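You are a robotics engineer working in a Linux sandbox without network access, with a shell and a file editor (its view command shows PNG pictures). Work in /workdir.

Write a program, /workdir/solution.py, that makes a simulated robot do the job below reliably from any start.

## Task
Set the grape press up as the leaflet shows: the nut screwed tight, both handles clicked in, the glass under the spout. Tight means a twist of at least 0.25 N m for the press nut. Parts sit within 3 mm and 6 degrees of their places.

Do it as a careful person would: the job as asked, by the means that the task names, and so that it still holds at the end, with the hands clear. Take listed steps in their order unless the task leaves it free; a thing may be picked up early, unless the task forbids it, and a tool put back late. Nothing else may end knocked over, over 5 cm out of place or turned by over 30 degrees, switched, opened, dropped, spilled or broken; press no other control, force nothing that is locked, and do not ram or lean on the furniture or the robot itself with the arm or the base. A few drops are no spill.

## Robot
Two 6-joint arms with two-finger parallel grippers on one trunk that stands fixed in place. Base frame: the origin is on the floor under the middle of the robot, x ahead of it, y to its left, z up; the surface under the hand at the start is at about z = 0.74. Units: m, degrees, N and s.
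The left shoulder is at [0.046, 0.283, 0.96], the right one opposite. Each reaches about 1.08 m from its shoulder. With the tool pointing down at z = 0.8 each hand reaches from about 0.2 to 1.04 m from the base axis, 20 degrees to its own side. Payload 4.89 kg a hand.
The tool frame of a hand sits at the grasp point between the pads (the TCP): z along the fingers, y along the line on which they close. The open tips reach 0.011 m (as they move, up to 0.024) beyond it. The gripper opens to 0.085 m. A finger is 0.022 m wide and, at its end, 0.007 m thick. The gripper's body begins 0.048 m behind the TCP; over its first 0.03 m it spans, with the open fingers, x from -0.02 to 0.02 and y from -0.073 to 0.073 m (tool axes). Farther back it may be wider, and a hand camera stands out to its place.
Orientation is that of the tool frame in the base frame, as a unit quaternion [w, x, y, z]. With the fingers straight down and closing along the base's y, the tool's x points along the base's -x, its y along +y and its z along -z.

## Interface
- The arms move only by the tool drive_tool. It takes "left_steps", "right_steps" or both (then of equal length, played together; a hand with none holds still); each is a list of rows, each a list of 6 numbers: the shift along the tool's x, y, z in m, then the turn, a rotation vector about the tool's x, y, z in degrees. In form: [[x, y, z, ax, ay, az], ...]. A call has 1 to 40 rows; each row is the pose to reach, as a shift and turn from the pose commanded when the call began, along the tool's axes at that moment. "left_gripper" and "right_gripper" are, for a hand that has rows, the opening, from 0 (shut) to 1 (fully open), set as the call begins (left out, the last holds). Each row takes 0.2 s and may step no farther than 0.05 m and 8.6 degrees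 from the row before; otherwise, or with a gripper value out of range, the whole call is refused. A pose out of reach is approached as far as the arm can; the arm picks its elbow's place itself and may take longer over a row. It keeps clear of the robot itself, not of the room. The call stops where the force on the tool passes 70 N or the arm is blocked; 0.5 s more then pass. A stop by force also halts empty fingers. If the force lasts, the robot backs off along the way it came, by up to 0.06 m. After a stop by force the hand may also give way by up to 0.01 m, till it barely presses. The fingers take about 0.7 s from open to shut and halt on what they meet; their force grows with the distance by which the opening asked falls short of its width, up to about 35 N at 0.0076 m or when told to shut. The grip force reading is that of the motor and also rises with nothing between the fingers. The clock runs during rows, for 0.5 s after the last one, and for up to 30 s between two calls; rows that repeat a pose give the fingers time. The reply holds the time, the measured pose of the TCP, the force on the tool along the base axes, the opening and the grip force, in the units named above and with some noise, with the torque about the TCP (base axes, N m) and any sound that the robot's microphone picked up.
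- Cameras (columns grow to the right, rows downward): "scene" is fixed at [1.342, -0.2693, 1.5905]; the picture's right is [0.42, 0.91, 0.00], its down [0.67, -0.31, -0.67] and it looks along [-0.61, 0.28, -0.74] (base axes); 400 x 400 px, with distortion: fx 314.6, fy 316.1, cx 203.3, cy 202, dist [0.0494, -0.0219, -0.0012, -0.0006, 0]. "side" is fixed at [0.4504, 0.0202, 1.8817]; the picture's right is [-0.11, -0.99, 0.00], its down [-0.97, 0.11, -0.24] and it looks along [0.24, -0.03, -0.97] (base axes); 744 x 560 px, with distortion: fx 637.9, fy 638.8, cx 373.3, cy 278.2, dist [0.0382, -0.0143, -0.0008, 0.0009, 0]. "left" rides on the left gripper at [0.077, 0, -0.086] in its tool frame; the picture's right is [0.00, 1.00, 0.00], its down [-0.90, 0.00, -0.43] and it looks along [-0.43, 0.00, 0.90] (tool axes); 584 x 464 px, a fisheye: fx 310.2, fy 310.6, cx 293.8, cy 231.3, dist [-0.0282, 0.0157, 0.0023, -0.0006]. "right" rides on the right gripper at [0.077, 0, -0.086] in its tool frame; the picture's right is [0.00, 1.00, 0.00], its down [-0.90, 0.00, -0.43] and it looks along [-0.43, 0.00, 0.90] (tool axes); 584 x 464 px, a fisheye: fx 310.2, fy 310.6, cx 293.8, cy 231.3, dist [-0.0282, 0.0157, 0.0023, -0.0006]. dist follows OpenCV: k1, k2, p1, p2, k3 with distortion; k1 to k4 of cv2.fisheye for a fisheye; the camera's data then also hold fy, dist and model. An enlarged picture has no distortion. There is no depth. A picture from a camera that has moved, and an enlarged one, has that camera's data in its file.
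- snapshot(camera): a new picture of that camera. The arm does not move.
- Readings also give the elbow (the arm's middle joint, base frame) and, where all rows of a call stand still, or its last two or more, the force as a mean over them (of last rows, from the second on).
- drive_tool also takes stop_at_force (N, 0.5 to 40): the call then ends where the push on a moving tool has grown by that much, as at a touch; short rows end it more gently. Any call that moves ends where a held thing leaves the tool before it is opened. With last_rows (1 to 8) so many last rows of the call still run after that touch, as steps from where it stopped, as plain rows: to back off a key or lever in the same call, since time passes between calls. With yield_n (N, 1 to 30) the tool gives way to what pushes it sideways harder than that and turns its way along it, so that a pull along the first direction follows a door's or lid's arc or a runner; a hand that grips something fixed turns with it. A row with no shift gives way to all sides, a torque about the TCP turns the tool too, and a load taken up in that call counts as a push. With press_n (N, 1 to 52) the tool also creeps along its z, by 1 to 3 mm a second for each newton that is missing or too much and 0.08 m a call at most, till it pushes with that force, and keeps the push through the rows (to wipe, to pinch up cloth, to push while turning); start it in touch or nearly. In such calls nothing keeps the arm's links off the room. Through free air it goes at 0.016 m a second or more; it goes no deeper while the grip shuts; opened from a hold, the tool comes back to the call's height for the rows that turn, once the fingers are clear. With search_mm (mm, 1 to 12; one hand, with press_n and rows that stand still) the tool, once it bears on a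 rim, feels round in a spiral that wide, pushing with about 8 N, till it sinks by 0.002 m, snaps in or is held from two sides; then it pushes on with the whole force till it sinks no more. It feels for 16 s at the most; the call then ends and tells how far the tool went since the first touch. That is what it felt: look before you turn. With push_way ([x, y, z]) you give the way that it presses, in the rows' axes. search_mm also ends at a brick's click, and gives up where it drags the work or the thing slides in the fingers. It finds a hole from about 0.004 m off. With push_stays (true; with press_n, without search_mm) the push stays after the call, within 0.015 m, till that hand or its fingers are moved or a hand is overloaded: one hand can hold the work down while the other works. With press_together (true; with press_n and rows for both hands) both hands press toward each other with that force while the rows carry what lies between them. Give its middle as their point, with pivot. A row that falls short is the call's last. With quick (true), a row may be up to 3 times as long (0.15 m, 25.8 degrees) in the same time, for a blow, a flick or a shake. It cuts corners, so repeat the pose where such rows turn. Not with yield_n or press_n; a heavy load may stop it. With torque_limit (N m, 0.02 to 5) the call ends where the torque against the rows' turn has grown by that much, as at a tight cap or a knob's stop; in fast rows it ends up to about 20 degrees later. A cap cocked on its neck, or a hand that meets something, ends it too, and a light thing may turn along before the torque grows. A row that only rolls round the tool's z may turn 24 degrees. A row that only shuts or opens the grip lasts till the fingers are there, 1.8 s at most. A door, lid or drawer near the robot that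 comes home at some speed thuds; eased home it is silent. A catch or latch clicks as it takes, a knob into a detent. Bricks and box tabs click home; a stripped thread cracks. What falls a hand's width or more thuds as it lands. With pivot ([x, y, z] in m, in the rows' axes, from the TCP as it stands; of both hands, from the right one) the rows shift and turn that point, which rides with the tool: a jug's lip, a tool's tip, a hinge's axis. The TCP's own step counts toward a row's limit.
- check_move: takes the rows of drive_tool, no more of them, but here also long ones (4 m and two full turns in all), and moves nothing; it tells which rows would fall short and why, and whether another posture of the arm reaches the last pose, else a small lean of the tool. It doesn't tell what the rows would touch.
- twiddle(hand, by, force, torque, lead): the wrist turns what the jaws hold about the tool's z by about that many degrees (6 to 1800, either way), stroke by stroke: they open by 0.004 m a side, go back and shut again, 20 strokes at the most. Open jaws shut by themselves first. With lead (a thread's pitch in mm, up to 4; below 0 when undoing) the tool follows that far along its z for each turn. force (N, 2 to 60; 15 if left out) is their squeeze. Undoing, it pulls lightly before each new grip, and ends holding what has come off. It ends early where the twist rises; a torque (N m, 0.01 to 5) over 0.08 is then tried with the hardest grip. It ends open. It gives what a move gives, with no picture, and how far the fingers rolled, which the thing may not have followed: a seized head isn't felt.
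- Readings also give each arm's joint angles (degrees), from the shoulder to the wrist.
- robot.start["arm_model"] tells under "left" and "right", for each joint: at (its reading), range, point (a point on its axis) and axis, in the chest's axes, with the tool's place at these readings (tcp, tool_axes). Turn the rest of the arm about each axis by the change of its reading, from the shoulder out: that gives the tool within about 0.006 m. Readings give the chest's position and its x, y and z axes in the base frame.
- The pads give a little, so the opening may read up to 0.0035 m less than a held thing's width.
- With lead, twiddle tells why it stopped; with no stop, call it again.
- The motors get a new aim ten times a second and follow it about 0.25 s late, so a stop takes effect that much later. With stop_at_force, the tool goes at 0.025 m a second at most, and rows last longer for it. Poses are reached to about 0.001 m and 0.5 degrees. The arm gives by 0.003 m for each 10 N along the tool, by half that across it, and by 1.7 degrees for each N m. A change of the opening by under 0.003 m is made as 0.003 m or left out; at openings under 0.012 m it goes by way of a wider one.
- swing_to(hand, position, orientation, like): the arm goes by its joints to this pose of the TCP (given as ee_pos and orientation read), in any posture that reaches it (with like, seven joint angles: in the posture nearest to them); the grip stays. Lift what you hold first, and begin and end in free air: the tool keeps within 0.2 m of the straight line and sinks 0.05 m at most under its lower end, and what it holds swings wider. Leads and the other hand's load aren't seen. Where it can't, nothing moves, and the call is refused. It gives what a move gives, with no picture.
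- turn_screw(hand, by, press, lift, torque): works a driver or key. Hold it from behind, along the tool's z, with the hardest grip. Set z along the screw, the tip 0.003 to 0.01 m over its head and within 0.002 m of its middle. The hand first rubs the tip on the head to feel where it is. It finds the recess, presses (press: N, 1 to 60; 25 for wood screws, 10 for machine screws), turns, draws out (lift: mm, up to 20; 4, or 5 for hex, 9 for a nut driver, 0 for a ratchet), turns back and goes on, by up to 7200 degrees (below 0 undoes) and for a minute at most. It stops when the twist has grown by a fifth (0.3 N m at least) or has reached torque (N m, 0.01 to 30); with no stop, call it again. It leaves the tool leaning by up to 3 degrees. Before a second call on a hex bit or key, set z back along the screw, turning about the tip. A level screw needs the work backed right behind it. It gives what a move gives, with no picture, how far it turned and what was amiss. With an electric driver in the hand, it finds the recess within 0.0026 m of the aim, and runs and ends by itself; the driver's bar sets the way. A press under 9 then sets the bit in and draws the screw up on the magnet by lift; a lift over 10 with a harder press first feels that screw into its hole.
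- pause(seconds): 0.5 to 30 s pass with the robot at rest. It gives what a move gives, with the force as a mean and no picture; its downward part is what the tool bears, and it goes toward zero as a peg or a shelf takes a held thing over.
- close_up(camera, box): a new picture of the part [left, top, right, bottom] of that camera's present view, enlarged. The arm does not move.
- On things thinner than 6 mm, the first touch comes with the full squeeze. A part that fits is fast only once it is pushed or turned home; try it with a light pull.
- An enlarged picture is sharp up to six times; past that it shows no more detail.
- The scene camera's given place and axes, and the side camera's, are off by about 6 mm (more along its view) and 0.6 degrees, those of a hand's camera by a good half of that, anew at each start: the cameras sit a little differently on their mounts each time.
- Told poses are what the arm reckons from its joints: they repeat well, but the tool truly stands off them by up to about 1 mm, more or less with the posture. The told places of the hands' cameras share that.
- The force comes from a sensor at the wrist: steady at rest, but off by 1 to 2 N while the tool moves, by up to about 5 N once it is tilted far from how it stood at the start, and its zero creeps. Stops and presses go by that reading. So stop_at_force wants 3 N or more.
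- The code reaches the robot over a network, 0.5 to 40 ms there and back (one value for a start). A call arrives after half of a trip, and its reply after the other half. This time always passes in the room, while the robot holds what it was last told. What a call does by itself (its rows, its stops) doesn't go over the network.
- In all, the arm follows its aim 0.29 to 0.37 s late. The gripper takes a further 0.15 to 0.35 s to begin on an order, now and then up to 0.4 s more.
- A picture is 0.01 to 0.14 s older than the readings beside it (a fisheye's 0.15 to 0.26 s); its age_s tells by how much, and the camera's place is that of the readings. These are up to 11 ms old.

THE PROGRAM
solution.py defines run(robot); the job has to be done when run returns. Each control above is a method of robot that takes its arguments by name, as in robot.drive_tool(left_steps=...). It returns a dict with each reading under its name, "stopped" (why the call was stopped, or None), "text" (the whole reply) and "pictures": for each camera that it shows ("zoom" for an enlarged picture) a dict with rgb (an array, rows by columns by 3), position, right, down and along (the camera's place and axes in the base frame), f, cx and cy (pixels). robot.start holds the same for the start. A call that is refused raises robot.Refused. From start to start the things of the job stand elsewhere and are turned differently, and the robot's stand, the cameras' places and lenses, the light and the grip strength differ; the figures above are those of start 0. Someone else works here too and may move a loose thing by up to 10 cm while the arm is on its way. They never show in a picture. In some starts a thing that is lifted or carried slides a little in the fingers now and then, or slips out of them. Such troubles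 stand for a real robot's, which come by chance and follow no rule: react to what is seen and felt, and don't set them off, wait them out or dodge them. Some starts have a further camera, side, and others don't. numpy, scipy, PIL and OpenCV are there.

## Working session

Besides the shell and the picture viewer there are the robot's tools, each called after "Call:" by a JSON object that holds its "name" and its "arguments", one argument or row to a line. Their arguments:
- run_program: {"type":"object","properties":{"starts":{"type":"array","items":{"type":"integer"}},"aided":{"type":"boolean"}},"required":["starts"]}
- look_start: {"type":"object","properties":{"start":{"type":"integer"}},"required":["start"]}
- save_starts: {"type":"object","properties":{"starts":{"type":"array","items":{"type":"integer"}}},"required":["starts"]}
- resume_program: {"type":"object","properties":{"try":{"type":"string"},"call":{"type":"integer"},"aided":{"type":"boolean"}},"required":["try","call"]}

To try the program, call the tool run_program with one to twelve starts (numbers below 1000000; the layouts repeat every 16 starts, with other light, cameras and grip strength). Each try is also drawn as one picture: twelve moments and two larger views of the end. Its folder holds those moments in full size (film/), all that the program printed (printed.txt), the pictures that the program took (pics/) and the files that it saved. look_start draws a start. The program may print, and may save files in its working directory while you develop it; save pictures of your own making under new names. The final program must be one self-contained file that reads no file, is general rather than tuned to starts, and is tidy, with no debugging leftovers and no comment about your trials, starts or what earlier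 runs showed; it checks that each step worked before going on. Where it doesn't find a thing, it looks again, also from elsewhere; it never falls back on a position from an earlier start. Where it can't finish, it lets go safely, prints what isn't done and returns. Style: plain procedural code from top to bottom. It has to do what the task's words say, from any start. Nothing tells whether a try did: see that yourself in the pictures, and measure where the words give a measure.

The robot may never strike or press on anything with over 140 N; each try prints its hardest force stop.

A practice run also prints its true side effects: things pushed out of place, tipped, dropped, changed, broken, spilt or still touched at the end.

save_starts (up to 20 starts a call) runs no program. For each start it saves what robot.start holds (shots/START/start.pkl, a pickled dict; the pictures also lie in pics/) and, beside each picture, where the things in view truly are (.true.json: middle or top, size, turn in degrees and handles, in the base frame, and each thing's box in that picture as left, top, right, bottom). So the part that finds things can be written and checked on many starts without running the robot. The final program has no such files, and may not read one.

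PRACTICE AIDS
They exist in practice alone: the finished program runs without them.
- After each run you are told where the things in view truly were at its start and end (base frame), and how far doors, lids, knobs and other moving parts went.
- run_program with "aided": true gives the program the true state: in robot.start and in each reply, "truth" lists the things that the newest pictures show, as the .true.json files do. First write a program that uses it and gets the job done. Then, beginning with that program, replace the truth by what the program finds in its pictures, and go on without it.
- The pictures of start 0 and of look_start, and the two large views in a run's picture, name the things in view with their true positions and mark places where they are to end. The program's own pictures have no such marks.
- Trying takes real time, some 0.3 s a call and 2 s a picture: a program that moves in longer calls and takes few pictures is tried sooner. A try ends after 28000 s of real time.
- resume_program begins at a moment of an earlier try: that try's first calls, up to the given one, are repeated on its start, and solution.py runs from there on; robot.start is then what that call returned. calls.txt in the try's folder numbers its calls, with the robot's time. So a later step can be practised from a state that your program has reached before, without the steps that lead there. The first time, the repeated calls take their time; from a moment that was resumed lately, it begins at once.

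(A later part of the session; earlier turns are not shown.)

View /workdir/v/ends2.png

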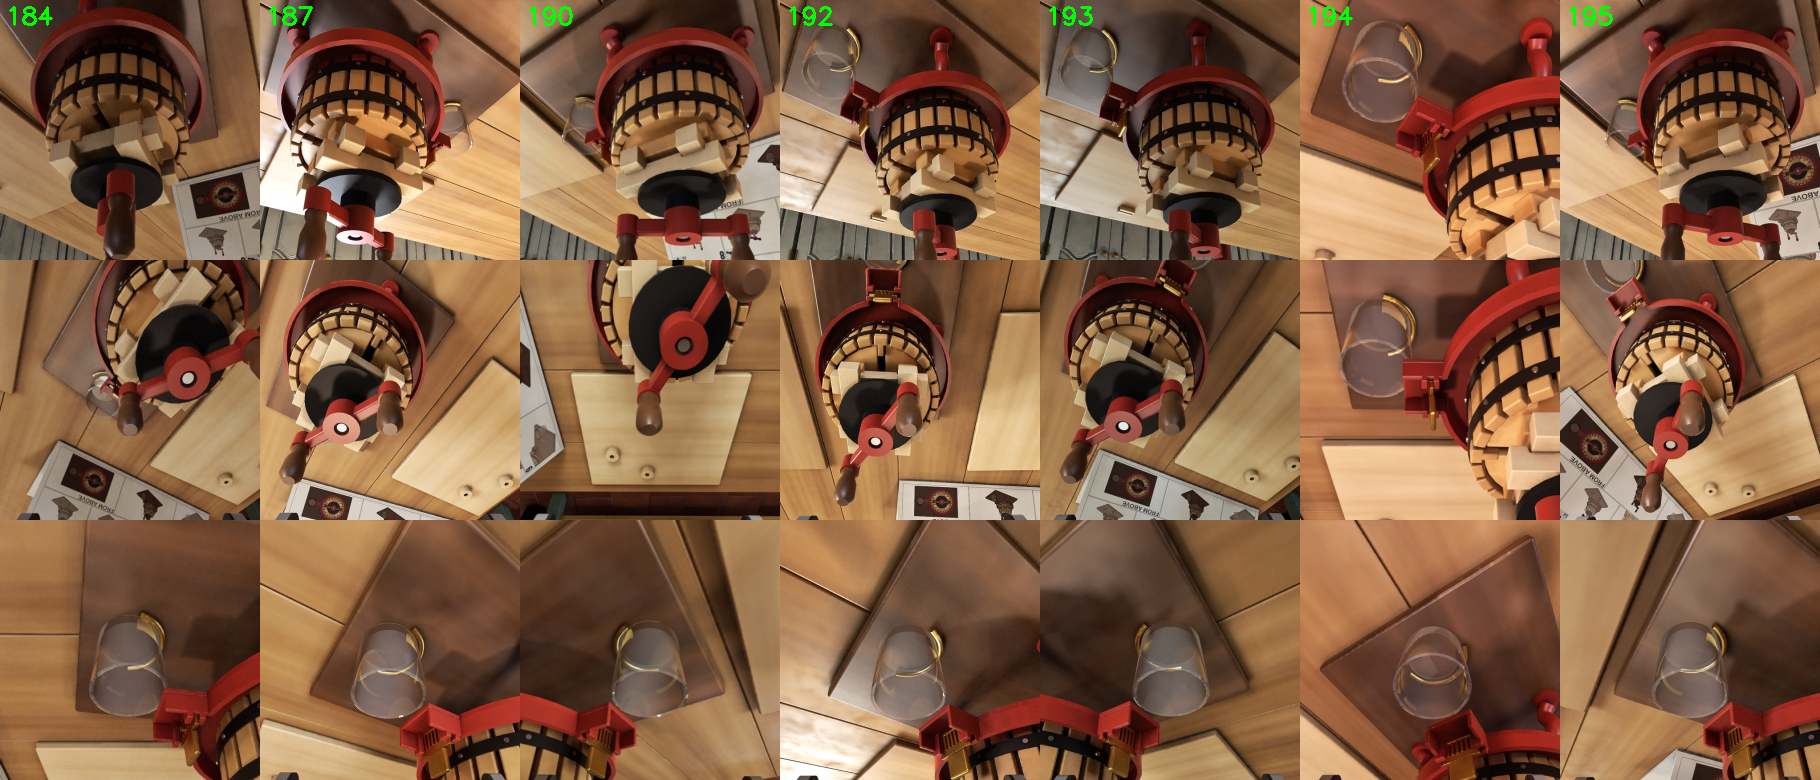

